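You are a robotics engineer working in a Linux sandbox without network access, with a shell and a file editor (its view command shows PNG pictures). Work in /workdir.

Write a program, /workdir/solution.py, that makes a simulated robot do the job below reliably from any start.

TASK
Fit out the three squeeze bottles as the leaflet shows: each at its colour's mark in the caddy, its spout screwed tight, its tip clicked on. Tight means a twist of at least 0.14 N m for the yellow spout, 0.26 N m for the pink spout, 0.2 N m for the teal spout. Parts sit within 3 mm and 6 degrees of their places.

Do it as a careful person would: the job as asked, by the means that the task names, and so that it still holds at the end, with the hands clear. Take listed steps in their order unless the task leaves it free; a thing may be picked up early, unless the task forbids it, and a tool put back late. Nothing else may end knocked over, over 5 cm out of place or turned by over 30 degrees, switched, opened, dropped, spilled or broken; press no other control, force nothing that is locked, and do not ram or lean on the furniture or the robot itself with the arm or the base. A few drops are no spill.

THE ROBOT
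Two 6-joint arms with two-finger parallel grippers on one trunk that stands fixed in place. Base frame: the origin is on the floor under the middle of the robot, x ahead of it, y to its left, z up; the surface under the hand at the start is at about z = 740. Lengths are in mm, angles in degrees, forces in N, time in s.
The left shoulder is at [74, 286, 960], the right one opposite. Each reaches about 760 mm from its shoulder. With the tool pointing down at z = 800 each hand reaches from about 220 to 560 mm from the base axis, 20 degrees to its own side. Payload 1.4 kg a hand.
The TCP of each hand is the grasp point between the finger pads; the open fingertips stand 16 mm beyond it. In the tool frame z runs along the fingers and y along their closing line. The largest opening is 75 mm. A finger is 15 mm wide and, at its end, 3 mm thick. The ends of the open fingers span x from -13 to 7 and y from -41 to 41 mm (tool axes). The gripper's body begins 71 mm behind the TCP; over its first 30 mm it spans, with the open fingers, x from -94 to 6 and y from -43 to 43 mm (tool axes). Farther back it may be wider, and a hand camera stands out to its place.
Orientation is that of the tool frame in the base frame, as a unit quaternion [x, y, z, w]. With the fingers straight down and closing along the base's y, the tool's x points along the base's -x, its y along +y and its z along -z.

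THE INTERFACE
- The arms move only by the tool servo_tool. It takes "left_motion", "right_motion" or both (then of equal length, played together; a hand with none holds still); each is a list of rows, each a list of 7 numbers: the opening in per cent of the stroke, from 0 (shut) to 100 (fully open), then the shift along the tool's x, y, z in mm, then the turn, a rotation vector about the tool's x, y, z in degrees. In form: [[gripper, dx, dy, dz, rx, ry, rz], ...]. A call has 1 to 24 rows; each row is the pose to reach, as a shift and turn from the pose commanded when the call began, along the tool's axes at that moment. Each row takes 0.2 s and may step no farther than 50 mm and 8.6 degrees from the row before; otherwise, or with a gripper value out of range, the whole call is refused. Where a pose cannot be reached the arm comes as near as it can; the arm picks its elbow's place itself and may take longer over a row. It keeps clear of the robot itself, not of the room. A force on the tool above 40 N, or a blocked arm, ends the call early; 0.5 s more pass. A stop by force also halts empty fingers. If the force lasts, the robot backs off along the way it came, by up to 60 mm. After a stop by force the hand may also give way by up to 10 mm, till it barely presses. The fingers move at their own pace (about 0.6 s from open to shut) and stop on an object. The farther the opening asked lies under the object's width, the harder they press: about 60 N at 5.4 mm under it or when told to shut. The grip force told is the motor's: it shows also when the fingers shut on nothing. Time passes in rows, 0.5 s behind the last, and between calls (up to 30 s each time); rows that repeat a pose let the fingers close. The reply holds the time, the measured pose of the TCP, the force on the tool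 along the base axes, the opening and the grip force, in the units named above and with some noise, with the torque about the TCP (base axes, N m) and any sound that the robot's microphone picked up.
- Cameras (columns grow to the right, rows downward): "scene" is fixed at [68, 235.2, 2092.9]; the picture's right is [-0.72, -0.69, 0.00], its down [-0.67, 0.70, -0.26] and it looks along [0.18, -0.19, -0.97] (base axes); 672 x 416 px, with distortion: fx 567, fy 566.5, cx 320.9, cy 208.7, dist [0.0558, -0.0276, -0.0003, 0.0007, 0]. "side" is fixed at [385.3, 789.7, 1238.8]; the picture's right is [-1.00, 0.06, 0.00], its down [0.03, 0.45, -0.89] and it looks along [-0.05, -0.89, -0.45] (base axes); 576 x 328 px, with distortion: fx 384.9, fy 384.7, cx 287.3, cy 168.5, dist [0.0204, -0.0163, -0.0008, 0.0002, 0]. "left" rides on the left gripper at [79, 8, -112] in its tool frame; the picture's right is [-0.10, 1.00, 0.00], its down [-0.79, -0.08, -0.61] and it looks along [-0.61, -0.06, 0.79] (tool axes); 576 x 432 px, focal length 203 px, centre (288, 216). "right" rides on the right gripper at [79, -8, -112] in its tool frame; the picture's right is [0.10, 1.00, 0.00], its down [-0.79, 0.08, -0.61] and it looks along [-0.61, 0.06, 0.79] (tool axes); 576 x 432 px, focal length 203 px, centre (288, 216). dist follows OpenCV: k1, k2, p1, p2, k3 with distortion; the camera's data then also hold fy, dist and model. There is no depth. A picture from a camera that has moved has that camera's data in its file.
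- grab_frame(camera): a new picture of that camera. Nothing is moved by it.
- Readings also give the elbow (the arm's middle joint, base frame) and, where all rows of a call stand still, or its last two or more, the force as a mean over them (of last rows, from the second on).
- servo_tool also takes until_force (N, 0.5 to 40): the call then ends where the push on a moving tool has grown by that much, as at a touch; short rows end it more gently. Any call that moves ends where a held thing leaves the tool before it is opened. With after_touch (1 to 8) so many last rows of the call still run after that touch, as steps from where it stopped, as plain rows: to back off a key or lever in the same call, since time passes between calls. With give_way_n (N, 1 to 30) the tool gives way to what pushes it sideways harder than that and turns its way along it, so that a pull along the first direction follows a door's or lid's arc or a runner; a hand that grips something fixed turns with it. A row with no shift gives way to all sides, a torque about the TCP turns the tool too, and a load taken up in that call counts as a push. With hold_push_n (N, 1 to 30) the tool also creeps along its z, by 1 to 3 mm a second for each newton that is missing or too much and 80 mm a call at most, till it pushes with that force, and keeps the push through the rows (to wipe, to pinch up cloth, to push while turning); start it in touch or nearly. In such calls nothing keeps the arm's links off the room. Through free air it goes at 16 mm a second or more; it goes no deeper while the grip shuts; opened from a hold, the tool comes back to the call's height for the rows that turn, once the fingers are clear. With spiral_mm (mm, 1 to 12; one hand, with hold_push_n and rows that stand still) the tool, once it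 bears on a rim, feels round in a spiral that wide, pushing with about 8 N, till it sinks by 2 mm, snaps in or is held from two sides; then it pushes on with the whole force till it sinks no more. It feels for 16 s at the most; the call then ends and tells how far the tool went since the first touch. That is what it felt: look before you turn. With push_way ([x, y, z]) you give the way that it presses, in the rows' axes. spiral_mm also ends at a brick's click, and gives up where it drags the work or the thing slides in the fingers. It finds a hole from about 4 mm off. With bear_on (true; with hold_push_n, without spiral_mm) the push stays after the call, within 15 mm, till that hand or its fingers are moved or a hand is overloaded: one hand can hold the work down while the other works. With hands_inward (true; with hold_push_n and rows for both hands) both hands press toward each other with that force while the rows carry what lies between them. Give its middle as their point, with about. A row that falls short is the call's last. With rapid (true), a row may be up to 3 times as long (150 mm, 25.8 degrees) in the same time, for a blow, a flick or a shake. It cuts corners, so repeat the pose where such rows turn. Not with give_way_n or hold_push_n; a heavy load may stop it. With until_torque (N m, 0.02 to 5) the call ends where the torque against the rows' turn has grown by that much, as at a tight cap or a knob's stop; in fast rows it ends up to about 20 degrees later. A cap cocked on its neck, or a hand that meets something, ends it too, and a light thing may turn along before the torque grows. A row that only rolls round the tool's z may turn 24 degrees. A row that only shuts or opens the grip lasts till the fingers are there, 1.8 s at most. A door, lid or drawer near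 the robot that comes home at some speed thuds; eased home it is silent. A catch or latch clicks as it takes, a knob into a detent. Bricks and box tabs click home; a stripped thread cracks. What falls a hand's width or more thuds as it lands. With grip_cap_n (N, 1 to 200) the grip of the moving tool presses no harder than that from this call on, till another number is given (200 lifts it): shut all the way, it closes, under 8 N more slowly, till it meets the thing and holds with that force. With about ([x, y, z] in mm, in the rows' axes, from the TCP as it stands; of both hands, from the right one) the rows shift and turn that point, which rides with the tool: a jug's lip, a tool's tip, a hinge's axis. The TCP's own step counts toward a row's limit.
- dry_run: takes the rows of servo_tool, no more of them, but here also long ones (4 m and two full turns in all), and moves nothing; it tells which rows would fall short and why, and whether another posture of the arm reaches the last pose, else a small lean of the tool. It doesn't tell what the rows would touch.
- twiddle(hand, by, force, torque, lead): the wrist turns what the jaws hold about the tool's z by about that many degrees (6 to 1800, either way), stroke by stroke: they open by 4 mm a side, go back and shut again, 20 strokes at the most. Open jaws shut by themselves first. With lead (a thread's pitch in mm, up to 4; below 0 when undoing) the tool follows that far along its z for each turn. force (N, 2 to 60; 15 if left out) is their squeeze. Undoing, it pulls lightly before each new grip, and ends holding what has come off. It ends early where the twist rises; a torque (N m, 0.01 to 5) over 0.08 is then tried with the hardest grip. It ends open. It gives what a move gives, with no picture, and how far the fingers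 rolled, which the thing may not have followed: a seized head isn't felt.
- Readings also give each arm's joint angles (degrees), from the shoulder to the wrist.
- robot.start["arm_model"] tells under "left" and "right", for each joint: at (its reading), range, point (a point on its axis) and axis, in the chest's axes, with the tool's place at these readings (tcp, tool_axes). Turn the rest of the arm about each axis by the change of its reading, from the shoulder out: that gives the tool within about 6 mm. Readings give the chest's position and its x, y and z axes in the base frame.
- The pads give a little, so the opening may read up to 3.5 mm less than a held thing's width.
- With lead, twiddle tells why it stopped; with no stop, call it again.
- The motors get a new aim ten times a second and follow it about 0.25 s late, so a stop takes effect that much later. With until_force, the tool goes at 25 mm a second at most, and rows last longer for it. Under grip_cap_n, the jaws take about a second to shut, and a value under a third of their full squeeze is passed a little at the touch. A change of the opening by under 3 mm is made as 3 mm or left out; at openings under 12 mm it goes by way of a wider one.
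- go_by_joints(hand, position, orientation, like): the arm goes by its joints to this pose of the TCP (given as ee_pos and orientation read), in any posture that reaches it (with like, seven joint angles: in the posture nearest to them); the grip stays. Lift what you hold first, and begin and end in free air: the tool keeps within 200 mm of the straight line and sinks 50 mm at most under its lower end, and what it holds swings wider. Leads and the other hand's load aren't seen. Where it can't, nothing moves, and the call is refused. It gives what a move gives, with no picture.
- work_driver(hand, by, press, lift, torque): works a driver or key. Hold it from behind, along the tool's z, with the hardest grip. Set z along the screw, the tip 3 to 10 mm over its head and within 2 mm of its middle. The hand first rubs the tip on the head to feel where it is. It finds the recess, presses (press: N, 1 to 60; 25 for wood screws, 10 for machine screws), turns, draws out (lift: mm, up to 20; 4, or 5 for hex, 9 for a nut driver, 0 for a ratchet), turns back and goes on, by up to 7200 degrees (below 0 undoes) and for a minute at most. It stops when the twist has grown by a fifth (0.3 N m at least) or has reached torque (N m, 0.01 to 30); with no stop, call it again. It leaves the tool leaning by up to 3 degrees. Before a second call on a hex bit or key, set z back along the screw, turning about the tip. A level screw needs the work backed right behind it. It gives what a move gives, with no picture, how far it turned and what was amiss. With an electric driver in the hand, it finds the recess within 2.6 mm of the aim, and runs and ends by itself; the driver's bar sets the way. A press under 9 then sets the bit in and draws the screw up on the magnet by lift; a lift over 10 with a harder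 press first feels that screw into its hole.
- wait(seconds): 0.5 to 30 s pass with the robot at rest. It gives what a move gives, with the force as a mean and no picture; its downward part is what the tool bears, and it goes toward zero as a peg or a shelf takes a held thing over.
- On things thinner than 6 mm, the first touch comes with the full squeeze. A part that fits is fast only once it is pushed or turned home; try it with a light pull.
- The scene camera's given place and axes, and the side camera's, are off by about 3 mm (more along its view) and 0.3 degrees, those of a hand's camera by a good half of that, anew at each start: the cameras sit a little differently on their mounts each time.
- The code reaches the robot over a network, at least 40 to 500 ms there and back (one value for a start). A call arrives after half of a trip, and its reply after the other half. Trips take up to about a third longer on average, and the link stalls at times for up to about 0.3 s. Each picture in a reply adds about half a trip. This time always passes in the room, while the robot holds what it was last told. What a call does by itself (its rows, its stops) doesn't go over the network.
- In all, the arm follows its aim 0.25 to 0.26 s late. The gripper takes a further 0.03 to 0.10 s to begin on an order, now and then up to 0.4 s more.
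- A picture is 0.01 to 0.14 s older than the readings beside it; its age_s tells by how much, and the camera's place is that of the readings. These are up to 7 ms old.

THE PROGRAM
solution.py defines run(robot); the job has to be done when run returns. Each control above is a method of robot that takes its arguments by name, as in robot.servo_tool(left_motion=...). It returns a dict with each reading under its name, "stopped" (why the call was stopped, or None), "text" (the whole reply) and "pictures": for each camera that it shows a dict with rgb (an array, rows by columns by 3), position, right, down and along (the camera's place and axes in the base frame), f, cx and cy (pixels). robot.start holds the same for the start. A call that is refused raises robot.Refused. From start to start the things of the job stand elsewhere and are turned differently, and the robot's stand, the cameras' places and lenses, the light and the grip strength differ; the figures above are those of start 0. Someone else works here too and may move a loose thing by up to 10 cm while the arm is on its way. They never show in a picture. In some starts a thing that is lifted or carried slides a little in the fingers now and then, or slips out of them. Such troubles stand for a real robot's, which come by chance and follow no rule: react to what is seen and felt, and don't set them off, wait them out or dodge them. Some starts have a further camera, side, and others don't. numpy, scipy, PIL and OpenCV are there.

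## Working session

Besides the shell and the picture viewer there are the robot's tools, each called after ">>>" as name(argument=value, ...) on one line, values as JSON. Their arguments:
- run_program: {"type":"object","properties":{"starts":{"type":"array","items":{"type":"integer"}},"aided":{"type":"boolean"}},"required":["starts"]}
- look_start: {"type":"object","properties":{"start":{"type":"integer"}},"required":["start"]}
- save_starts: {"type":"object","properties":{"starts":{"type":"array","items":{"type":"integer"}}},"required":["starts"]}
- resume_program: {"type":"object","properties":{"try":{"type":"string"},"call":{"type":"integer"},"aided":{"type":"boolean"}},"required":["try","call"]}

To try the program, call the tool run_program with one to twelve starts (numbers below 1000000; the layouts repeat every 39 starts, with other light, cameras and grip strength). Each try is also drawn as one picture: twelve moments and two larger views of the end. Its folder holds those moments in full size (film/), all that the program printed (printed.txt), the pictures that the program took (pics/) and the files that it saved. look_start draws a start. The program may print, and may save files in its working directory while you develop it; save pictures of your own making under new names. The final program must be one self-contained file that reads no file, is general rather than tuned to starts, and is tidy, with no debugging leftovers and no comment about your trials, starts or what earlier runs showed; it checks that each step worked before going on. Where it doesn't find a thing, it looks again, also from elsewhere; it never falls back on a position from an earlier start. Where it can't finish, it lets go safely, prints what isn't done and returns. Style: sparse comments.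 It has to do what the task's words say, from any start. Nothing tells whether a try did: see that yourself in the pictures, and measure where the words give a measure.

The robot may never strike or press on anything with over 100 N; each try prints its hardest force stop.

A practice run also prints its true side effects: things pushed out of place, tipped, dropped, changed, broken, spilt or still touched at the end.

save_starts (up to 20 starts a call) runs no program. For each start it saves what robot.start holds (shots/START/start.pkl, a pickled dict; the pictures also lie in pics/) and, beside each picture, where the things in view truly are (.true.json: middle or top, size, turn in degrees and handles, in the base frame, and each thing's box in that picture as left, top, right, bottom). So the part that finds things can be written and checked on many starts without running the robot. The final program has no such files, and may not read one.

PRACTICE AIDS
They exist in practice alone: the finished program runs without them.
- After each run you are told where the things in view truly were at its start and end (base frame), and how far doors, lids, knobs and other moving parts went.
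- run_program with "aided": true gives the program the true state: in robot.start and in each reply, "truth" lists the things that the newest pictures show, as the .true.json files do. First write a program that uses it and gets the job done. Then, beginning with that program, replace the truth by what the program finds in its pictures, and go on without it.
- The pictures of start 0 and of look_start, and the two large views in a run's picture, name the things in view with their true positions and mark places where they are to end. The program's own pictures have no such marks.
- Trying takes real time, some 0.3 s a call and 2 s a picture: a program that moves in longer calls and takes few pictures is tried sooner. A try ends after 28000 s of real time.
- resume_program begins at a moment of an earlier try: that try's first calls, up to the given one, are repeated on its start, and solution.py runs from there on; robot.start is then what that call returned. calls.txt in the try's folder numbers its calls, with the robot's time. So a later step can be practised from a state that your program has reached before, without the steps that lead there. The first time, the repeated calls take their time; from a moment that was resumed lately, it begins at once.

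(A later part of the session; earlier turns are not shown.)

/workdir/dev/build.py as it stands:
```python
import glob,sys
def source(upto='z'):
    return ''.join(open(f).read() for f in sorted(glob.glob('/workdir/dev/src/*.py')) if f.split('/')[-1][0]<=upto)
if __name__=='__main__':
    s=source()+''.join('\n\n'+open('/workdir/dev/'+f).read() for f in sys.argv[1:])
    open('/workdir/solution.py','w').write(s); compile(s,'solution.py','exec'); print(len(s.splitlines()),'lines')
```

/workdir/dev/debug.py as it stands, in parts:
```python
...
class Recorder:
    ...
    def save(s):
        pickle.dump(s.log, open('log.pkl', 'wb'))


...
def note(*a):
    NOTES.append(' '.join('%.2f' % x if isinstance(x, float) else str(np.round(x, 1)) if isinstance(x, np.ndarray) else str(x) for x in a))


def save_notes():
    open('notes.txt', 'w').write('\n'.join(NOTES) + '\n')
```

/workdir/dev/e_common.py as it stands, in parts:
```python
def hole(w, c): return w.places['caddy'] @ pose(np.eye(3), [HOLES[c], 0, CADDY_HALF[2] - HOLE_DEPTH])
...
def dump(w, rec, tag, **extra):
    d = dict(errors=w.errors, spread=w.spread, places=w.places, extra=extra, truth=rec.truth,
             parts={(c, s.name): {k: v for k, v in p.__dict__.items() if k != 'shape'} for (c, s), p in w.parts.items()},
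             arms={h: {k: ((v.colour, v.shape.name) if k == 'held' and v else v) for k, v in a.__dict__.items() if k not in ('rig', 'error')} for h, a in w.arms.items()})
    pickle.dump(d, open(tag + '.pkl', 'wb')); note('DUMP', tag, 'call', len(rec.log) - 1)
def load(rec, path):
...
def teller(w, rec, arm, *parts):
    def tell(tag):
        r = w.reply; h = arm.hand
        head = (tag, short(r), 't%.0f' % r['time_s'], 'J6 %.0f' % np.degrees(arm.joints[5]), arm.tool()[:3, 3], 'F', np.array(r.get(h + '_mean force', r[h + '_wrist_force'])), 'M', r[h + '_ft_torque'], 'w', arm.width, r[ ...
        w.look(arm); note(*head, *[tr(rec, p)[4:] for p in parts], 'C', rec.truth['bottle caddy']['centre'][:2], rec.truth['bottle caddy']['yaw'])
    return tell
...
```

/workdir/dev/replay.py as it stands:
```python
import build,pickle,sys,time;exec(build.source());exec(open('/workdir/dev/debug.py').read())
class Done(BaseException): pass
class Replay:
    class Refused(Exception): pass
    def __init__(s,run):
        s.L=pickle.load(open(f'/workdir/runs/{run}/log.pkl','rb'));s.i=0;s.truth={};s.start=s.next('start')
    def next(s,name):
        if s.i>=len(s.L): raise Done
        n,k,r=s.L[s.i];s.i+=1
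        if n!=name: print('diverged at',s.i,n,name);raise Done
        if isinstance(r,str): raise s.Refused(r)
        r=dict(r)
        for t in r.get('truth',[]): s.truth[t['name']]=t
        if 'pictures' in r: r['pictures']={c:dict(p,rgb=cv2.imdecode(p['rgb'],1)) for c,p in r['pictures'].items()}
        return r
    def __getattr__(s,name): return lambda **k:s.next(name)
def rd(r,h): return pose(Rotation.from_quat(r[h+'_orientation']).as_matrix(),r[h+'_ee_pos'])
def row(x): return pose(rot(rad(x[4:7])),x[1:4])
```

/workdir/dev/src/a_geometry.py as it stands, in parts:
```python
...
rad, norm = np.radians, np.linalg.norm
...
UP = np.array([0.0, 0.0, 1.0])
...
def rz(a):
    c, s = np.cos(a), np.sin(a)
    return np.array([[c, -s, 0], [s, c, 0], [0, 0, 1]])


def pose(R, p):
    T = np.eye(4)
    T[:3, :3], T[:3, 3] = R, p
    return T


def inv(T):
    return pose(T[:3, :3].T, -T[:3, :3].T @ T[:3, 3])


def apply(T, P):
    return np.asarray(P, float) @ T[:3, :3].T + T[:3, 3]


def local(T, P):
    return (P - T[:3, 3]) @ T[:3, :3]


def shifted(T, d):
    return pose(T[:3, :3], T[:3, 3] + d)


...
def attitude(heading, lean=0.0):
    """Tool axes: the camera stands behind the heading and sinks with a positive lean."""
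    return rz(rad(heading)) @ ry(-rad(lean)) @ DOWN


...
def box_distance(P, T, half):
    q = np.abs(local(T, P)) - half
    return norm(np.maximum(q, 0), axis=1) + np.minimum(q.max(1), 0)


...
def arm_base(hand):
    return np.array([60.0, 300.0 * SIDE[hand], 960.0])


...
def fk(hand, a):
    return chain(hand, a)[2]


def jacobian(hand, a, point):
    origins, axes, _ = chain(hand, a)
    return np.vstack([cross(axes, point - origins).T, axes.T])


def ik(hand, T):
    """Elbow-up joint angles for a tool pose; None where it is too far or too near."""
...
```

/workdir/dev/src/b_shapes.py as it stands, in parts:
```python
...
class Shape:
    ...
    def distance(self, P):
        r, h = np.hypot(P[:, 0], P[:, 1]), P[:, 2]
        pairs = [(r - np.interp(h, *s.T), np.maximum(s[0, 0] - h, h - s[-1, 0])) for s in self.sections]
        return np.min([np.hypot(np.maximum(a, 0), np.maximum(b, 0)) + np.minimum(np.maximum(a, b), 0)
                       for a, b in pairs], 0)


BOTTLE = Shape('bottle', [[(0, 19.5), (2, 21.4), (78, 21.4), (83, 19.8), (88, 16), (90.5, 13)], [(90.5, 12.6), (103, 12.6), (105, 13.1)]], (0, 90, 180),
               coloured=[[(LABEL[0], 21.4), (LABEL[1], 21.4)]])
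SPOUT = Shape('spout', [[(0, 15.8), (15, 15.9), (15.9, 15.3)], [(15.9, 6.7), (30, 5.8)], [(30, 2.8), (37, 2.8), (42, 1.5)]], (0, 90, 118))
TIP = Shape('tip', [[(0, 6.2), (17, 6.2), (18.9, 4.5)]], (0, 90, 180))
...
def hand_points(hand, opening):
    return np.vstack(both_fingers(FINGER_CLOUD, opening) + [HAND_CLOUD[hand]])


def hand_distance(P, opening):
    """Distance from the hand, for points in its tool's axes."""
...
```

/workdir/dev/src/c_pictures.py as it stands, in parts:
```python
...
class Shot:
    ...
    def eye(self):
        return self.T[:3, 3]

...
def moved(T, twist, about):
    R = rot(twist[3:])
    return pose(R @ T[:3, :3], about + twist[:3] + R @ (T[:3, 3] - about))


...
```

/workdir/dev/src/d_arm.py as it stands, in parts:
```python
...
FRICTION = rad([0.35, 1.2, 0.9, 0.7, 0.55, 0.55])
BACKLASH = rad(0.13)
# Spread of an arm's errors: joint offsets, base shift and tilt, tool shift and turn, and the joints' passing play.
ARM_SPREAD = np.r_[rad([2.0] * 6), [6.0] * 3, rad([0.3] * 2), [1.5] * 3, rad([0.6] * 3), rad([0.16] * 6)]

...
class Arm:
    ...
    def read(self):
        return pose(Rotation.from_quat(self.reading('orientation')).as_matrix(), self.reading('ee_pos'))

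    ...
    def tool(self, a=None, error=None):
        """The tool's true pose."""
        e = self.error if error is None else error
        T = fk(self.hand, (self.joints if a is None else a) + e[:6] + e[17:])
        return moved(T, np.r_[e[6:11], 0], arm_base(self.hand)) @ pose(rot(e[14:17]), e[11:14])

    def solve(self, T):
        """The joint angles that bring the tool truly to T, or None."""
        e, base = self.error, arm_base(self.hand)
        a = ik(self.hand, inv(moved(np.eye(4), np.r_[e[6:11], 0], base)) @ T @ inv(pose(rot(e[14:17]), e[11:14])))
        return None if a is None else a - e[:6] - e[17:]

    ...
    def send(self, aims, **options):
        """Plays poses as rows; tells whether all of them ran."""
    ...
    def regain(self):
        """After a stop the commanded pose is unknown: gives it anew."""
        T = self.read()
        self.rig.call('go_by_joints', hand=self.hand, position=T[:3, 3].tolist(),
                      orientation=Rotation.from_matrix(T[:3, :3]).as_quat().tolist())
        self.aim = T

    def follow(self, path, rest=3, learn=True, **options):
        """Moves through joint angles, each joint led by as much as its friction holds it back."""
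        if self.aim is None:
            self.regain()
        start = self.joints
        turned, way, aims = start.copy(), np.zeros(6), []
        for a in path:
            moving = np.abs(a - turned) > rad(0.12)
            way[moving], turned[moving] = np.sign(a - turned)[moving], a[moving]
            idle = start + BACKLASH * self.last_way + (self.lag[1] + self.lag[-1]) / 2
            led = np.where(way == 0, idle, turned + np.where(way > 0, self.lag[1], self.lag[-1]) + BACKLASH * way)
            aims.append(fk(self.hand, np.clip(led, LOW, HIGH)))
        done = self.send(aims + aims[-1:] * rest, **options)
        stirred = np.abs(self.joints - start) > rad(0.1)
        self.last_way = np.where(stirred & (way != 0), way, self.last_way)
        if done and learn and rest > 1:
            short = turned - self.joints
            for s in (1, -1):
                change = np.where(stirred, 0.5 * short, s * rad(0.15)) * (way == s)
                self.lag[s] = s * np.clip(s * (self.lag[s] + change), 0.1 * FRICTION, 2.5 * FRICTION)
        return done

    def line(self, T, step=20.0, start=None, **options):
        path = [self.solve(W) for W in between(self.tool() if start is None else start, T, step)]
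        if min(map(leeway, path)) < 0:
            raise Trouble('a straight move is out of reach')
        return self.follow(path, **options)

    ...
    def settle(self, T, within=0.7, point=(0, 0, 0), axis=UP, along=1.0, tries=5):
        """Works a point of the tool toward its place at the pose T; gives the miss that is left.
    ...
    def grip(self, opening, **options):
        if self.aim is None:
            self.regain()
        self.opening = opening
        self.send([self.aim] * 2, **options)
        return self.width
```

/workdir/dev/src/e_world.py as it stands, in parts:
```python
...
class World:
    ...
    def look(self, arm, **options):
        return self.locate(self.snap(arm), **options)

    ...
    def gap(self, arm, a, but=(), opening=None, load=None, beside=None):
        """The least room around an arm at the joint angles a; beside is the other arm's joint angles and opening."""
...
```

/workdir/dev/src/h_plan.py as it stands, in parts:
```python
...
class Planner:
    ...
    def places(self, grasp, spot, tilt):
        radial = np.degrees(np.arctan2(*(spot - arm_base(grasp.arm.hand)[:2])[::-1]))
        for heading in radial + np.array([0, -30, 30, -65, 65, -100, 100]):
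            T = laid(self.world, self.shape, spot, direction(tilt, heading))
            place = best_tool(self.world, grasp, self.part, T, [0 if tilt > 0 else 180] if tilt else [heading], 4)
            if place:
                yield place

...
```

View /workdir/v1.png

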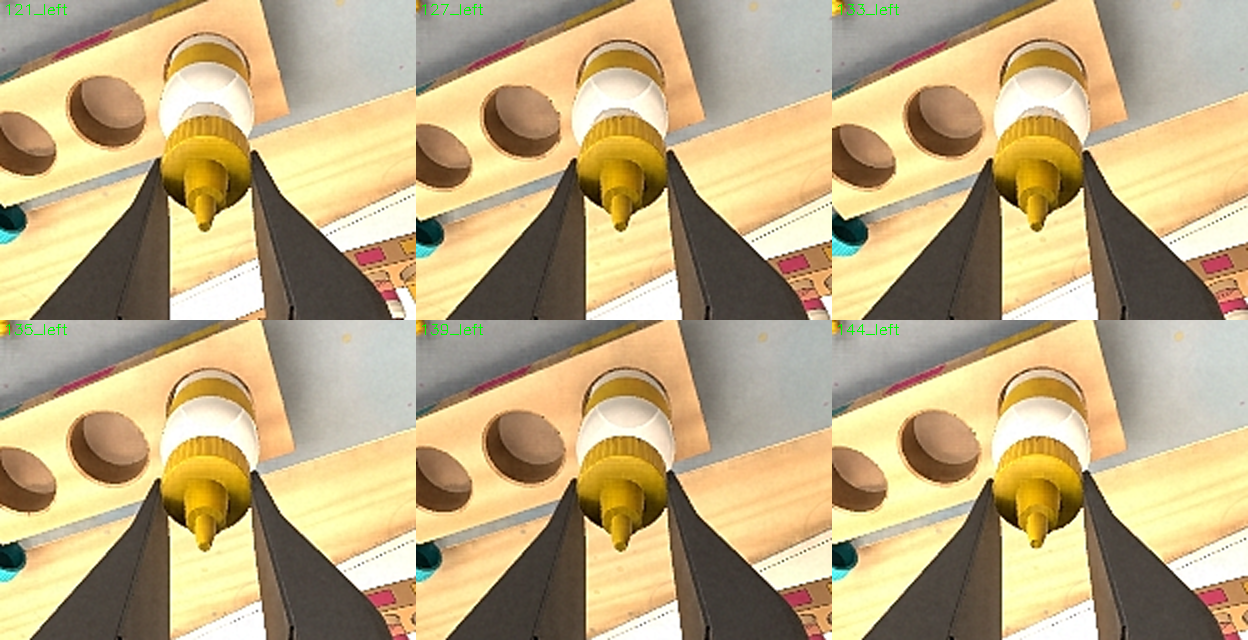

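```bash
cd /workdir/dev; python - <<'EOF'
s=open('src/d_arm.py').read()
s=s.replace("BACKLASH = rad(0.13)\n","BACKLASH = rad(0.13)\nSTIFFNESS = np.array([80.0, 80, 80, 10, 10, 10]) * 1000\n")
s=s.replace('''    def follow(self, path, rest=3, learn=True, **options):
        """Moves through joint angles, each joint led by as much as its friction holds it back."""''','''    def strain(self, a, point, force, torque=(0, 0, 0)):
        """How far the soft joints' aim has to lie ahead for a force (N) and a torque (N m) at a point of the tool."""
        J = jacobian(self.hand, a + self.error[:6], apply(fk(self.hand, a + self.error[:6]), point))
        return J.T @ np.r_[force, np.multiply(torque, 1000)] / STIFFNESS

    def follow(self, path, rest=3, learn=True, **options):
        """Moves through joint angles, each joint led by as much as its friction holds it back."""''')
open('src/d_arm.py','w').write(s)
EOF
cat >> e_common.py <<'EOF'
def about(T, S, deg):
    """Tool pose turned clockwise about the axis of S."""
    return S @ pose(rz(-rad(deg)), [0, 0, 0]) @ inv(S) @ T
def stroke(w, arm, S, deg, push, point, T=None, lead=.7):
    T = arm.tool() if T is None else T
    if arm.aim is None: arm.regain()
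    path = [arm.solve(about(T, S, d)) for d in np.linspace(0, deg, int(abs(deg) / 7) + 2)]
    F = -UP * push
    aims = [path[0] + arm.strain(path[0], point, F * k) for k in (.3, .6, 1, 1)]
    for a, b in zip(path, path[1:]): aims.append(b + arm.strain(b, point, F) + lead * FRICTION * np.clip((b - a) / rad(.3), -1, 1))
    arm.send([fk(arm.hand, a) for a in aims + aims[-1:] * 2])
def relax(arm):
    arm.send([fk(arm.hand, arm.joints + (ik(arm.hand, arm.aim) - arm.joints) * k) for k in (.5, .2, 0)]); arm.last_way[:] = 0
EOF
cat > e3.py <<'EOF'
def run(robot):
    rec = Recorder(robot)
    try:
        w, x = load(rec, '010_start7/in'); c = x['c']; arm = w.arms[x['hand']]
        b, s, t = (w.parts[c, k] for k in (BOTTLE, SPOUT, TIP)); tell = teller(w, rec, arm, s, b)
        arm.regain(); tell('regained'); arm.held = None
        S = pose(np.eye(3), [*b.T[:2, 3], 852]); point = np.array([1., 0, 10])
        top = lambda h, z: pose(attitude(h), [*S[:2, 3], z]) @ pose(np.eye(3), -point)
        radial = np.degrees(np.arctan2(*(S[:2, 3] - arm_base(arm.hand)[:2])[::-1]))
        for k, push in enumerate([10] * 9 + [20, 30]):
            arm.grip(46)
            arm.line(top(radial + 55, 860), start=top(np.degrees(np.arctan2(-arm.tool()[1, 0], -arm.tool()[0, 0])), 860))
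            m = arm.settle(top(radial + 55, 860), 1.2, point, tries=2)
            arm.grip(0, grip_cap_n=50); tell('shut %.1f' % m)
            stroke(w, arm, S, 110, push, point); tell('on')
            relax(arm)
            dump(w, rec, 's%d' % k, **x)
    except Exception:
        note(traceback.format_exc()[-600:])
    finally:
        rec.save(); save_notes()
EOF
python build.py debug.py e_common.py e3.py
```

```text
1678 lines
```

>>> resume_program(try="010_start7", call=111, aided=true)

```text
start 7: the program ran to its end; ended at 369 s after 83 calls; force stops 0; side effects: sq yellow spout is still touched; picture: runs/012_start7/film.png
truly, at the start (base frame, mm): bottle caddy middle [390.0, 85.0, 767.0], turned -95.0 degrees; yellow squeeze bottle middle [437.0, 242.0, 801.0], turned 164.0 degrees; pink squeeze bottle middle [474.0, 341.0, 801.0], turned 69.0 degrees; teal squeeze bottle middle [290.0, 303.0, 801.0], turned -15.0 degrees; yellow spout middle [319.0, -194.0, 756.0], turned 141.0 degrees; yellow tip middle [306.0, 58.0, 755.0], turned 75.0 degrees; pink spout middle [256.0, -97.0, 765.0], turned 39.0 degrees; pink tip middle [248.0, 151.0, 749.0], turned -154.0 degrees; teal spout middle [441.0, -58.0, 765.0], turned 20.0 degrees; teal tip middle [270.0, 126.0, 755.0], turned 31.0 degrees; bottle board middle [356.0, 88.0, 744.0], turned -95.0 degrees
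truly, at the end (base frame, mm): bottle caddy middle [391.0, 85.0, 767.0], turned -95.0 degrees; yellow squeeze bottle middle [395.0, 146.0, 809.0], turned -163.0 degrees; pink squeeze bottle middle [474.0, 341.0, 801.0], turned 69.0 degrees; teal squeeze bottle middle [290.0, 303.0, 801.0], turned -15.0 degrees; yellow spout middle [395.0, 147.0, 870.0], turned 117.0 degrees; yellow tip middle [307.0, 58.0, 755.0], turned 75.0 degrees; pink spout middle [256.0, -97.0, 765.0], turned 39.0 degrees; pink tip middle [248.0, 151.0, 749.0], turned -154.0 degrees; teal spout middle [441.0, -58.0, 765.0], turned 20.0 degrees; teal tip middle [270.0, 126.0, 755.0], turned 31.0 degrees; bottle board middle [356.0, 88.0, 744.0], turned -95.0 degrees; bottle leaflet middle [655.0, 208.0, 873.0], turned -80.0 degrees
```

```bash
cd /workdir; cut -c1-330 runs/012_start7/notes.txt | grep -v DUMP
```

```text
regained {} t211 J6 2 [396.7 140.4 876.4] F [ 0.8 -0.6  2.2] M [-0.01, -0.05, -0.02] w 30.40 27.10  [396.0, 146.0, 875.0] y-120 t1  [396.0, 146.0, 809.0] y140 t1 C [390.0, 85.0] -95.00
shut 0.4 {} t218 J6 49 [394.3 143.4 870. ] F [ 0.2 -0.1 -0.1] M [-0.04, 0.02, 0.01] w 30.70 44.80  [394.0, 149.0, 875.0] y-120 t1  [395.0, 148.0, 810.0] y140 t1 C [390.0, 85.0] -95.00
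on {} t224 J6 -51 [393.4 142.9 865.7] F [ 1.7 -1.4  9.3] M [0.06, 0.0, 0.06] w 30.70 44.20  [397.0, 148.0, 874.0] y131 t1  [396.0, 148.0, 809.0] y135 t1 C [390.0, 85.0] -95.00
shut 1.1 {} t232 J6 50 [394.8 144.1 870.7] F [ 3.2 -1.3 -0. ] M [0.01, 0.03, -0.06] w 30.40 43.70  [395.0, 147.0, 874.0] y130 t0  [395.0, 147.0, 810.0] y134 t0 C [390.0, 85.0] -95.00
on {} t238 J6 -50 [391.5 141.6 866.4] F [ 1.7 -1.1 10. ] M [-0.01, -0.02, 0.02] w 30.40 44.20  [395.0, 148.0, 873.0] y21 t0  [395.0, 148.0, 809.0] y131 t0 C [390.0, 85.0] -95.00
shut 1.0 {} t246 J6 50 [394.3 143.6 869.6] F [ 2.4 -1.1  0. ] M [-0.02, 0.01, -0.01] w 30.70 45.10  [396.0, 147.0, 873.0] y21 t1  [396.0, 147.0, 810.0] y131 t1 C [390.0, 85.0] -95.00
on {} t252 J6 -50 [391.4 143.3 865.7] F [ 2.4 -0.8  9.2] M [-0.02, 0.08, 0.05] w 30.70 44.90  [395.0, 147.0, 872.0] y-89 t1  [396.0, 147.0, 809.0] y125 t0 C [390.0, 85.0] -95.00
shut 1.0 {} t261 J6 51 [395.2 142.6 870.1] F [ 0.4 -0.1  0.1] M [-0.03, -0.03, -0.02] w 30.40 44.50  [397.0, 146.0, 872.0] y-89 t1  [396.0, 147.0, 810.0] y125 t1 C [390.0, 85.0] -95.00
on {} t267 J6 -49 [390.9 144.  866.2] F [ 2.4 -0.8  9.6] M [-0.07, 0.1, 0.08] w 30.40 44.70  [394.0, 146.0, 871.0] y162 t1  [395.0, 146.0, 810.0] y119 t1 C [390.0, 85.0] -95.00
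shut 0.7 {} t277 J6 48 [394.9 142.8 870. ] F [ 0.8  0.1 -0.2] M [-0.02, 0.05, 0.03] w 30.40 44.20  [395.0, 147.0, 871.0] y162 t0  [395.0, 147.0, 809.0] y120 t0 C [390.0, 85.0] -95.00
on {} t282 J6 -51 [391.7 143.6 866.9] F [ 2.  -1.2  9.7] M [0.0, 0.05, 0.06] w 30.40 44.50  [395.0, 147.0, 870.0] y53 t0  [395.0, 147.0, 809.0] y110 t0 C [390.0, 85.0] -95.00
shut 1.2 {} t291 J6 49 [394.6 143.3 871. ] F [ 2.1 -0.9  0.2] M [-0.02, -0.01, -0.02] w 30.40 44.40  [395.0, 147.0, 870.0] y53 t0  [395.0, 147.0, 810.0] y110 t0 C [390.0, 85.0] -95.00
on {} t296 J6 -50 [391.3 141.2 868.4] F [ 1.5 -1.  10.1] M [-0.06, 0.05, 0.08] w 30.40 43.90  [395.0, 147.0, 870.0] y-56 t0  [395.0, 147.0, 809.0] y2 t0 C [390.0, 85.0] -95.00
shut 0.5 {} t306 J6 48 [394.2 143.4 869.7] F [-0.1  0.3 -0.1] M [-0.01, 0.0, 0.03] w 30.40 44.30  [395.0, 147.0, 870.0] y-57 t0  [395.0, 147.0, 810.0] y1 t0 C [390.0, 85.0] -95.00
on {} t311 J6 -50 [392.3 144.6 867.1] F [ 1.7 -1.2 10. ] M [0.01, 0.03, 0.1] w 30.40 44.10  [395.0, 148.0, 870.0] y-166 t0  [395.0, 147.0, 809.0] y-108 t0 C [390.0, 85.0] -95.00
shut 0.4 {} t320 J6 49 [394.9 143.2 870. ] F [ 3.2 -1.4 -0.2] M [-0.04, -0.01, -0.04] w 30.40 45.30  [395.0, 147.0, 870.0] y-166 t0  [395.0, 147.0, 810.0] y-108 t0 C [391.0, 85.0] -95.00
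on {} t326 J6 -50 [391.5 141.5 867. ] F [ 1.8 -0.9  9.9] M [0.01, 0.06, 0.11] w 30.40 44.50  [395.0, 147.0, 870.0] y85 t0  [395.0, 147.0, 809.0] y145 t0 C [391.0, 85.0] -95.00
shut 0.8 {} t334 J6 49 [393.9 143.3 869.6] F [ 3.  -1.3  0.1] M [-0.02, 0.03, -0.02] w 30.40 44.20  [395.0, 147.0, 870.0] y85 t0  [395.0, 147.0, 810.0] y144 t0 C [391.0, 85.0] -95.00
on {} t340 J6 -50 [391.1 143.5 866.6] F [ 1.9 -1.2 10.5] M [0.0, 0.01, 0.09] w 30.40 44.00  [395.0, 147.0, 870.0] y-24 t0  [395.0, 147.0, 809.0] y35 t0 C [391.0, 85.0] -95.00
shut 0.7 {} t348 J6 49 [393.9 143.8 870. ] F [ 3.3 -1.3 -0.1] M [-0.03, 0.05, 0.01] w 30.40 44.20  [395.0, 147.0, 870.0] y-25 t0  [395.0, 147.0, 810.0] y35 t0 C [391.0, 85.0] -95.00
on {} t354 J6 -50 [390.4 143.5 865.2] F [ 1.  -0.9 19.2] M [0.03, 0.08, 0.09] w 30.40 45.10  [395.0, 148.0, 870.0] y-134 t1  [395.0, 147.0, 809.0] y-67 t0 C [391.0, 85.0] -95.00
shut 1.1 {} t363 J6 49 [394.5 143.1 869.7] F [ 2.  -1.1  0. ] M [-0.01, -0.01, 0.01] w 30.40 45.30  [396.0, 147.0, 870.0] y-134 t0  [396.0, 147.0, 810.0] y-67 t0 C [391.0, 85.0] -95.00
on {} t368 J6 -49 [388.8 143.3 862.4] F [ 0.7 -0.4 27.5] M [0.01, 0.09, 0.18] w 30.40 44.90  [395.0, 147.0, 870.0] y118 t0  [395.0, 146.0, 809.0] y-162 t0 C [391.0, 85.0] -95.00
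```

```bash
cd /workdir/dev; grep DUMP ../runs/012_start7/notes.txt | tail -2; tail -3 ../runs/012_start7/calls.txt; python - <<'EOF'
s=open('e_common.py').read()
s=s.replace("def stroke(w, arm, S, deg, push, point, T=None, lead=.7):","def stroke(w, arm, S, deg, push, point, T=None, lead=.7, M=np.zeros(3)):")
s=s.replace("arm.strain(path[0], point, F * k)","arm.strain(path[0], point, F * k, M * k)").replace("arm.strain(b, point, F) +","arm.strain(b, point, F, M) +")
open('e_common.py','w').write(s)
EOF
cat > e3.py <<'EOF'
def run(robot):
    rec = Recorder(robot)
    try:
        w, x = load(rec, '012_start7/s10'); c = x['c']; arm = w.arms[x['hand']]
        b, s, t = (w.parts[c, k] for k in (BOTTLE, SPOUT, TIP)); tell = teller(w, rec, arm, s, b)
        S = pose(np.eye(3), [*b.T[:2, 3], 852]); point = np.array([1., 0, 10])
        top = lambda h, z: pose(attitude(h), [*S[:2, 3], z]) @ pose(np.eye(3), -point)
        radial = np.degrees(np.arctan2(*(S[:2, 3] - arm_base(arm.hand)[:2])[::-1]))
        across = w.places['caddy'][:3, 1]
        for k, (push, m) in enumerate([(25, .8), (25, 1.2), (30, 1.6), (30, 2.1)]):
            arm.grip(46)
            arm.line(top(radial + 35, 858), start=top(np.degrees(np.arctan2(-arm.tool()[1, 0], -arm.tool()[0, 0])), 858))
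            arm.settle(top(radial + 35, 858), 1.2, point, tries=2)
            arm.grip(0, grip_cap_n=200); tell('shut')
            tip = moved(np.eye(4), np.r_[0, 0, 0, across * rad(4)], b.T[:3, 3] + UP * 14)
            stroke(w, arm, tip @ S, 70, push, point, tip @ arm.tool(), M=across * m); tell('on %d %.1f' % (push, m))
            relax(arm); tell('relaxed')
        arm.grip(46); arm.line(shifted(arm.tool(), UP * 45)); arm.grip(0)
        H = hole(w, 'pink')[:3, 3]
        T = lambda z, d=0: pose(attitude(0), [H[0] + d, H[1], z])
        arm.line(T(910)); arm.line(T(815)); arm.settle(T(815), 1.2); arm.line(T(786)); arm.line(T(786, 70), 5); w.look(arm); arm.line(T(830, 60))
    except Exception:
        note(traceback.format_exc()[-600:])
    finally:
        rec.save(); save_notes()
EOF
python build.py debug.py e_common.py e3.py
```

```text
DUMP s9 call 76
DUMP s10 call 83
192 367.9 s servo_tool
193 368.0 s grab_frame
194 369.4 s servo_tool
1682 lines
```

>>> resume_program(try="012_start7", call=194, aided=true)

```text
start 7: the program ran to its end; ended at 444 s after 45 calls; force stops 0; side effects: none; picture: runs/013_start7/film.png
truly, at the start (base frame, mm): bottle caddy middle [390.0, 85.0, 767.0], turned -95.0 degrees; yellow squeeze bottle middle [437.0, 242.0, 801.0], turned 164.0 degrees; pink squeeze bottle middle [474.0, 341.0, 801.0], turned 69.0 degrees; teal squeeze bottle middle [290.0, 303.0, 801.0], turned -15.0 degrees; yellow spout middle [319.0, -194.0, 756.0], turned 141.0 degrees; yellow tip middle [306.0, 58.0, 755.0], turned 75.0 degrees; pink spout middle [256.0, -97.0, 765.0], turned 39.0 degrees; pink tip middle [248.0, 151.0, 749.0], turned -154.0 degrees; teal spout middle [441.0, -58.0, 765.0], turned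 20.0 degrees; teal tip middle [270.0, 126.0, 755.0], turned 31.0 degrees; bottle board middle [356.0, 88.0, 744.0], turned -95.0 degrees
truly, at the end (base frame, mm): bottle caddy middle [442.0, 84.0, 767.0], turned -90.0 degrees; yellow squeeze bottle middle [442.0, 146.0, 809.0], turned -74.0 degrees; pink squeeze bottle middle [474.0, 342.0, 801.0], turned 69.0 degrees; teal squeeze bottle middle [290.0, 303.0, 801.0], turned -15.0 degrees; yellow spout middle [442.0, 146.0, 870.0], turned -154.0 degrees; yellow tip middle [307.0, 58.0, 755.0], turned 75.0 degrees; pink spout middle [256.0, -96.0, 765.0], turned 39.0 degrees; pink tip middle [248.0, 151.0, 749.0], turned -154.0 degrees; teal spout middle [441.0, -58.0, 765.0], turned 20.0 degrees; teal tip middle [270.0, 127.0, 755.0], turned 31.0 degrees; bottle board middle [356.0, 88.0, 744.0], turned -95.0 degrees; bottle leaflet middle [655.0, 208.0, 873.0], turned -80.0 degrees
```

```bash
cd /workdir; cut -c1-330 runs/013_start7/notes.txt | grep -v DUMP
```

```text
shut {} t376 J6 31 [394.9 143.5 868.6] F [ 3.4 -1.4 -0.1] M [0.01, 0.01, -0.01] w 30.40 57.00  [395.0, 147.0, 870.0] y116 t0  [396.0, 147.0, 810.0] y-164 t0 C [391.0, 85.0] -95.00
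on 25 0.8 {} t380 J6 -28 [390.  137.4 861.7] F [ 1.4 -1.4 23.4] M [-0.45, 0.05, 0.19] w 30.40 57.00  [395.0, 141.0, 870.0] y48 t4  [396.0, 145.0, 810.0] y128 t4 C [391.0, 85.0] -95.00
relaxed {} t382 J6 -29 [392.4 140.9 867.2] F [-0.6  0.2  4.3] M [-0.07, -0.03, -0.01] w 30.40 57.80  [395.0, 141.0, 871.0] y47 t4  [396.0, 145.0, 810.0] y128 t4 C [391.0, 85.0] -95.00
shut {} t388 J6 31 [395.2 142.8 867.8] F [ 3.6 -1.7  0.1] M [-0.02, 0.02, 0.0] w 30.40 57.20  [396.0, 147.0, 870.0] y51 t0  [396.0, 147.0, 810.0] y130 t0 C [391.0, 85.0] -95.00
on 25 1.2 {} t392 J6 -28 [390.5 135.8 863.4] F [ 1.1 -2.4 23.4] M [-0.53, 0.07, 0.2] w 30.40 57.20  [395.0, 139.0, 871.0] y-18 t5  [396.0, 144.0, 810.0] y62 t5 C [391.0, 86.0] -95.00
relaxed {} t394 J6 -28 [393.5 135.9 870.1] F [-0.1 -0.4  4.4] M [-0.15, 0.0, 0.01] w 30.40 56.90  [394.0, 139.0, 871.0] y-19 t5  [396.0, 144.0, 811.0] y61 t5 C [391.0, 86.0] -95.00
shut {} t400 J6 31 [394.1 142.6 868.7] F [ 2.4 -0.9 -0.1] M [-0.02, 0.05, -0.01] w 30.40 57.00  [396.0, 148.0, 870.0] y-17 t0  [396.0, 148.0, 810.0] y63 t0 C [391.0, 86.0] -95.00
on 30 1.6 {} t405 J6 -28 [389.8 139.  862.6] F [ 0.1 -2.7 27.3] M [-0.66, 0.0, 0.16] w 30.40 57.10  [395.0, 141.0, 870.0] y-86 t4  [396.0, 145.0, 810.0] y-6 t4 C [391.0, 86.0] -95.00
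relaxed {} t406 J6 -28 [393.7 136.1 870.9] F [ 0.7 -0.5  5.5] M [-0.15, 0.0, -0.02] w 30.40 56.70  [394.0, 141.0, 871.0] y-86 t4  [396.0, 145.0, 810.0] y-7 t4 C [391.0, 86.0] -95.00
shut {} t415 J6 32 [394.9 143.3 868.4] F [ 0.7 -0.1  0.1] M [0.01, 0.04, -0.03] w 30.70 57.70  [396.0, 150.0, 870.0] y-85 t1  [396.0, 148.0, 810.0] y-5 t1 C [391.0, 86.0] -95.00
on 30 2.1 {} t420 J6 -27 [389.8 143.8 861.8] F [ 0.7 -4.6 26.9] M [-0.66, 0.25, 0.18] w 30.70 56.60  [393.0, 146.0, 870.0] y-157 t3  [395.0, 147.0, 810.0] y-77 t3 C [391.0, 86.0] -95.00
relaxed {} t422 J6 -28 [391.7 138.4 869.6] F [ 1.9 -2.1  4.5] M [-0.17, 0.09, 0.0] w 30.70 57.20  [392.0, 146.0, 871.0] y-158 t3  [395.0, 148.0, 810.0] y-78 t3 C [391.0, 86.0] -95.00
```

```bash
cd /workdir/dev
cat > t24.py <<'EOF'
from replay import *
bott=[pose(np.eye(3),[0,y,757]) for y in (-62,0,62)]
def obst(P,own):
    d=P[:,2]-749
    d=np.minimum(d,box_distance(P,pose(np.eye(3),[0,0,767]),np.array([36,100,18.])))
    for i,B in enumerate(bott):
        if i!=1: d=np.minimum(d,BOTTLE.distance(local(B,P)))
        if i!=1 or own: d=np.minimum(d,SPOUT.distance(local(shifted(B,UP*92),P)))
    return d.min()
def tool(h,L,z,d,x=1): return pose(attitude(h,L),[0,0,z])@pose(np.eye(3),[-x,0,-d])
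res=[]
for L in (-75,-65,-55,-45,55,60,65,70,75,80):
  best=[]
  for z in (797,803,810,817,824,831):
    for d in (8,12):
      for h in (0,):
        A=tool(h,L,z,d);P=apply(A,hand_points('right',51));o=obst(P,True)
        if o<3: continue
        P=apply(A,hand_points('right',42))
        for l in (-30,-15,0,15,30,45):
            gs=np.arange(-180,180,15);gap=[]
            for g in gs:
                B=tool(g,l,858,10);Q=apply(B,hand_points('left',40))
                gap.append(min(hand_distance(local(B,P),40).min(),hand_distance(local(A,Q),42).min(),2*obst(Q,False)))
            best.append((max(gap),z,d,l,round(o),np.array(gap)))
  for l in (-30,-15,0,15,30,45):
    b=[x for x in best if x[3]==l]
    if b:
        b=max(b,key=lambda x:np.clip(x[5],0,12).sum());print('L',L,'l',l,'z d o',b[1],b[2],b[4],' '.join('%2d'%v if v>0 else ' .' for v in b[5]))
EOF
python t24.py
```

```text
L -75 l -30 z d o 831 8 7 13 12 10  .  .  .  6  .  .  .  .  .  .  .  .  .  .  .  6  .  .  . 10 12
L -75 l -15 z d o 831 12 8 15 13 12 10  1  5 12  5  1  9  .  .  .  .  .  9  1  5 12  5  1 10 12 13
L -75 l 0 z d o 831 12 8 13 12 11 11 11 12 14 13 12  5  .  .  .  .  .  7 12 13 14 12 11 11 11 12
L -75 l 15 z d o 831 12 8  .  . 10 11 13 13 17 14 11  8  6 10 15 10  6  8 11 14 17 13 13 11  6  .
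L -75 l 30 z d o 831 12 8  .  .  7 10 13 15 18 15 11  9 10 12 13 12 10  9 11 15 18 15 13 10  6  .
L -75 l 45 z d o 831 12 8  .  .  7  7 12 15 19 15 12  7 10 11 13 11 10  7 12 15 19 15 12  7  6  .
L -65 l -30 z d o 810 12 3 31 29 20  .  .  . 13  .  .  .  .  .  .  .  .  .  .  . 13  .  .  . 20 29
L -65 l -15 z d o 824 12 11 18 16 14 13  1  5 12  5  1  .  .  .  .  .  .  1  1  5 12  5  1 13 14 16
L -65 l 0 z d o 810 12 3 14 14 17 20 20 22 23 15  3  .  .  .  .  .  .  .  6 17 23 22 20 20 18 14
L -65 l 15 z d o 810 12 3  .  . 10 14 14 17 23 15  3  .  .  .  .  .  .  .  4 17 23 17 14 14  4  .
L -65 l 30 z d o 824 12 11  .  .  1  8 12 16 18 15  7  4  5 13 18 12  5  4  7 16 18 16 12  8  .  .
L -65 l 45 z d o 824 12 11  .  .  .  3 11 17 19 16 13  7 13 15 18 15 13  7 13 16 19 16 11  2  .  .
L -55 l -30 z d o 803 8 5 33 30 20  .  .  . 13  .  .  .  .  .  .  .  .  .  .  . 13  .  .  . 20 30
L -55 l -15 z d o 817 12 11 15 14 14 14  1  5  5  2  .  .  .  .  .  .  .  .  .  2  5  5  1 14 15 15
L -55 l 0 z d o 803 8 5 11 10 11  7  0  .  .  .  .  .  .  .  .  .  .  .  .  .  .  .  2  9 11 10
L -55 l 15 z d o 831 12 11  .  .  .  0  4  7  7  0  .  .  .  .  .  .  .  .  .  1  8  7  4  .  .  .
L -55 l 30 z d o 831 12 11  .  .  .  .  4  3  .  .  .  .  .  .  3  .  .  .  .  .  .  5  .  .  .  .
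L -55 l 45 z d o 803 12 8  .  .  .  .  .  .  .  .  .  6 14 18 20 15  7  1  0  .  .  .  .  .  .  .
L -45 l -30 z d o 797 12 7 30 26 20  .  .  .  8  .  .  .  .  .  .  .  .  .  .  .  8  .  .  . 20 26
L -45 l -15 z d o 803 12 10 12 12 12 12  1  4  .  .  .  .  .  .  .  .  .  .  .  .  .  4  1 12 12 12
L -45 l 0 z d o 797 12 7  6  4  .  .  .  .  .  .  .  .  .  .  .  .  .  .  .  .  .  .  .  .  2  6
L -45 l 15 z d o 797 8 4  .  .  .  .  .  .  .  .  .  .  .  .  .  .  .  .  .  .  .  .  .  .  .  .
L -45 l 30 z d o 797 8 4  .  .  .  .  .  .  .  .  .  .  .  .  .  .  .  .  .  .  .  .  .  .  .  .
L -45 l 45 z d o 831 12 11  .  .  .  .  .  .  .  .  .  .  .  2  6  2  .  .  .  .  .  .  .  .  .  .
L 55 l -30 z d o 797 8 3  .  .  .  .  .  .  .  .  .  .  .  .  .  .  .  .  .  .  .  .  .  .  .  .
L 55 l -15 z d o 797 8 3  .  .  .  .  .  .  .  .  .  .  .  .  .  .  .  .  .  .  .  .  .  .  .  .
L 55 l 0 z d o 797 8 3  .  .  .  .  .  .  .  .  .  .  .  .  .  .  .  .  .  .  .  .  .  .  .  .
L 55 l 15 z d o 797 8 3  .  .  .  .  .  .  .  .  .  .  .  .  .  .  .  .  .  .  .  .  .  .  .  .
L 55 l 30 z d o 797 8 3  .  .  .  .  .  .  .  .  .  .  .  .  .  .  .  .  .  .  .  .  .  .  .  .
L 55 l 45 z d o 797 8 3  .  .  .  .  .  .  .  .  .  .  .  .  .  .  .  .  .  .  .  .  .  .  .  .
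L 60 l -30 z d o 797 12 5  .  .  .  .  .  .  .  .  .  .  .  .  0  .  .  .  .  .  .  .  .  .  .  .
L 60 l -15 z d o 797 8 3  .  .  .  .  .  .  .  .  .  .  .  .  .  .  .  .  .  .  .  .  .  .  .  .
L 60 l 0 z d o 797 8 3  .  .  .  .  .  .  .  .  .  .  .  .  .  .  .  .  .  .  .  .  .  .  .  .
L 60 l 15 z d o 797 8 3  .  .  .  .  .  .  .  .  .  .  .  .  .  .  .  .  .  .  .  .  .  .  .  .
L 60 l 30 z d o 797 8 3  .  .  .  .  .  .  .  .  .  .  .  .  .  .  .  .  .  .  .  .  .  .  .  .
L 60 l 45 z d o 797 8 3  .  .  .  .  .  .  .  .  .  .  .  .  .  .  .  .  .  .  .  .  .  .  .  .
L 65 l -30 z d o 797 12 6  .  .  .  .  .  .  .  .  .  .  .  0  5  0  .  .  .  .  .  .  .  .  .  .
L 65 l -15 z d o 797 12 6  .  .  .  .  .  .  .  .  .  .  .  .  4  .  .  .  .  .  .  .  .  .  .  .
L 65 l 0 z d o 797 12 6  .  .  .  .  .  .  .  .  .  .  .  .  2  .  .  .  .  .  .  .  .  .  .  .
L 65 l 15 z d o 797 8 4  .  .  .  .  .  .  .  .  .  .  .  .  .  .  .  .  .  .  .  .  .  .  .  .
L 65 l 30 z d o 797 8 4  .  .  .  .  .  .  .  .  .  .  .  .  .  .  .  .  .  .  .  .  .  .  .  .
L 65 l 45 z d o 803 12 9  1  .  .  .  .  .  .  .  .  .  .  .  .  .  .  .  .  .  .  .  .  .  .  .
L 70 l -30 z d o 803 12 4  .  .  .  .  .  .  .  .  .  .  1  0  3  0  1  .  .  .  .  .  .  .  .  .
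L 70 l -15 z d o 803 12 4  .  .  .  .  .  .  .  .  .  0  .  1  2  1  .  0  .  .  .  .  .  .  .  .
L 70 l 0 z d o 803 12 4  .  .  .  .  .  .  .  .  .  .  .  0  1  0  .  .  .  .  .  .  .  .  .  .
L 70 l 15 z d o 803 12 4  .  .  .  .  .  .  .  .  .  .  .  .  2  .  .  .  .  .  .  .  .  .  .  .
L 70 l 30 z d o 803 12 4  1  .  .  .  .  .  .  .  .  .  .  .  .  .  .  .  .  .  .  .  .  .  .  .
L 70 l 45 z d o 803 12 4  3  0  0  0  .  .  .  .  .  .  .  .  .  .  .  .  .  .  .  .  .  0  0  0
L 75 l -30 z d o 817 12 6  .  .  .  .  .  .  .  .  .  .  .  0  4  0  .  .  .  .  .  .  .  .  .  .
L 75 l -15 z d o 817 12 6  .  .  .  .  .  .  .  .  .  0  .  .  5  .  .  0  .  .  .  .  .  .  .  .
L 75 l 0 z d o 817 12 6  .  .  .  .  .  .  .  .  .  .  0  .  4  .  0  .  .  .  .  .  .  .  .  .
L 75 l 15 z d o 817 12 6  .  .  .  .  .  .  .  .  .  .  .  .  2  .  .  .  .  .  .  .  .  .  .  .
L 75 l 30 z d o 817 12 6  0  .  .  .  .  .  .  .  .  .  .  .  .  .  .  .  .  .  .  .  .  .  .  .
L 75 l 45 z d o 817 12 6  3  .  .  .  .  .  .  .  .  .  .  .  .  .  .  .  .  .  .  .  .  .  .  .
L 80 l -30 z d o 831 8 7  .  .  .  .  .  .  .  .  .  .  .  .  .  .  .  .  .  .  .  .  .  .  .  .
L 80 l -15 z d o 831 8 7  .  .  .  .  .  .  .  .  .  .  .  .  .  .  .  .  .  .  .  .  .  .  .  .
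L 80 l 0 z d o 831 8 7  .  .  .  .  .  .  .  .  .  .  .  .  .  .  .  .  .  .  .  .  .  .  .  .
L 80 l 15 z d o 831 8 7  .  .  .  .  .  .  .  .  .  .  .  .  .  .  .  .  .  .  .  .  .  .  .  .
L 80 l 30 z d o 831 8 7  .  .  .  .  .  .  .  .  .  .  .  .  .  .  .  .  .  .  .  .  .  .  .  .
L 80 l 45 z d o 831 8 7  .  .  .  .  .  .  .  .  .  .  .  .  .  .  .  .  .  .  .  .  .  .  .  .
```

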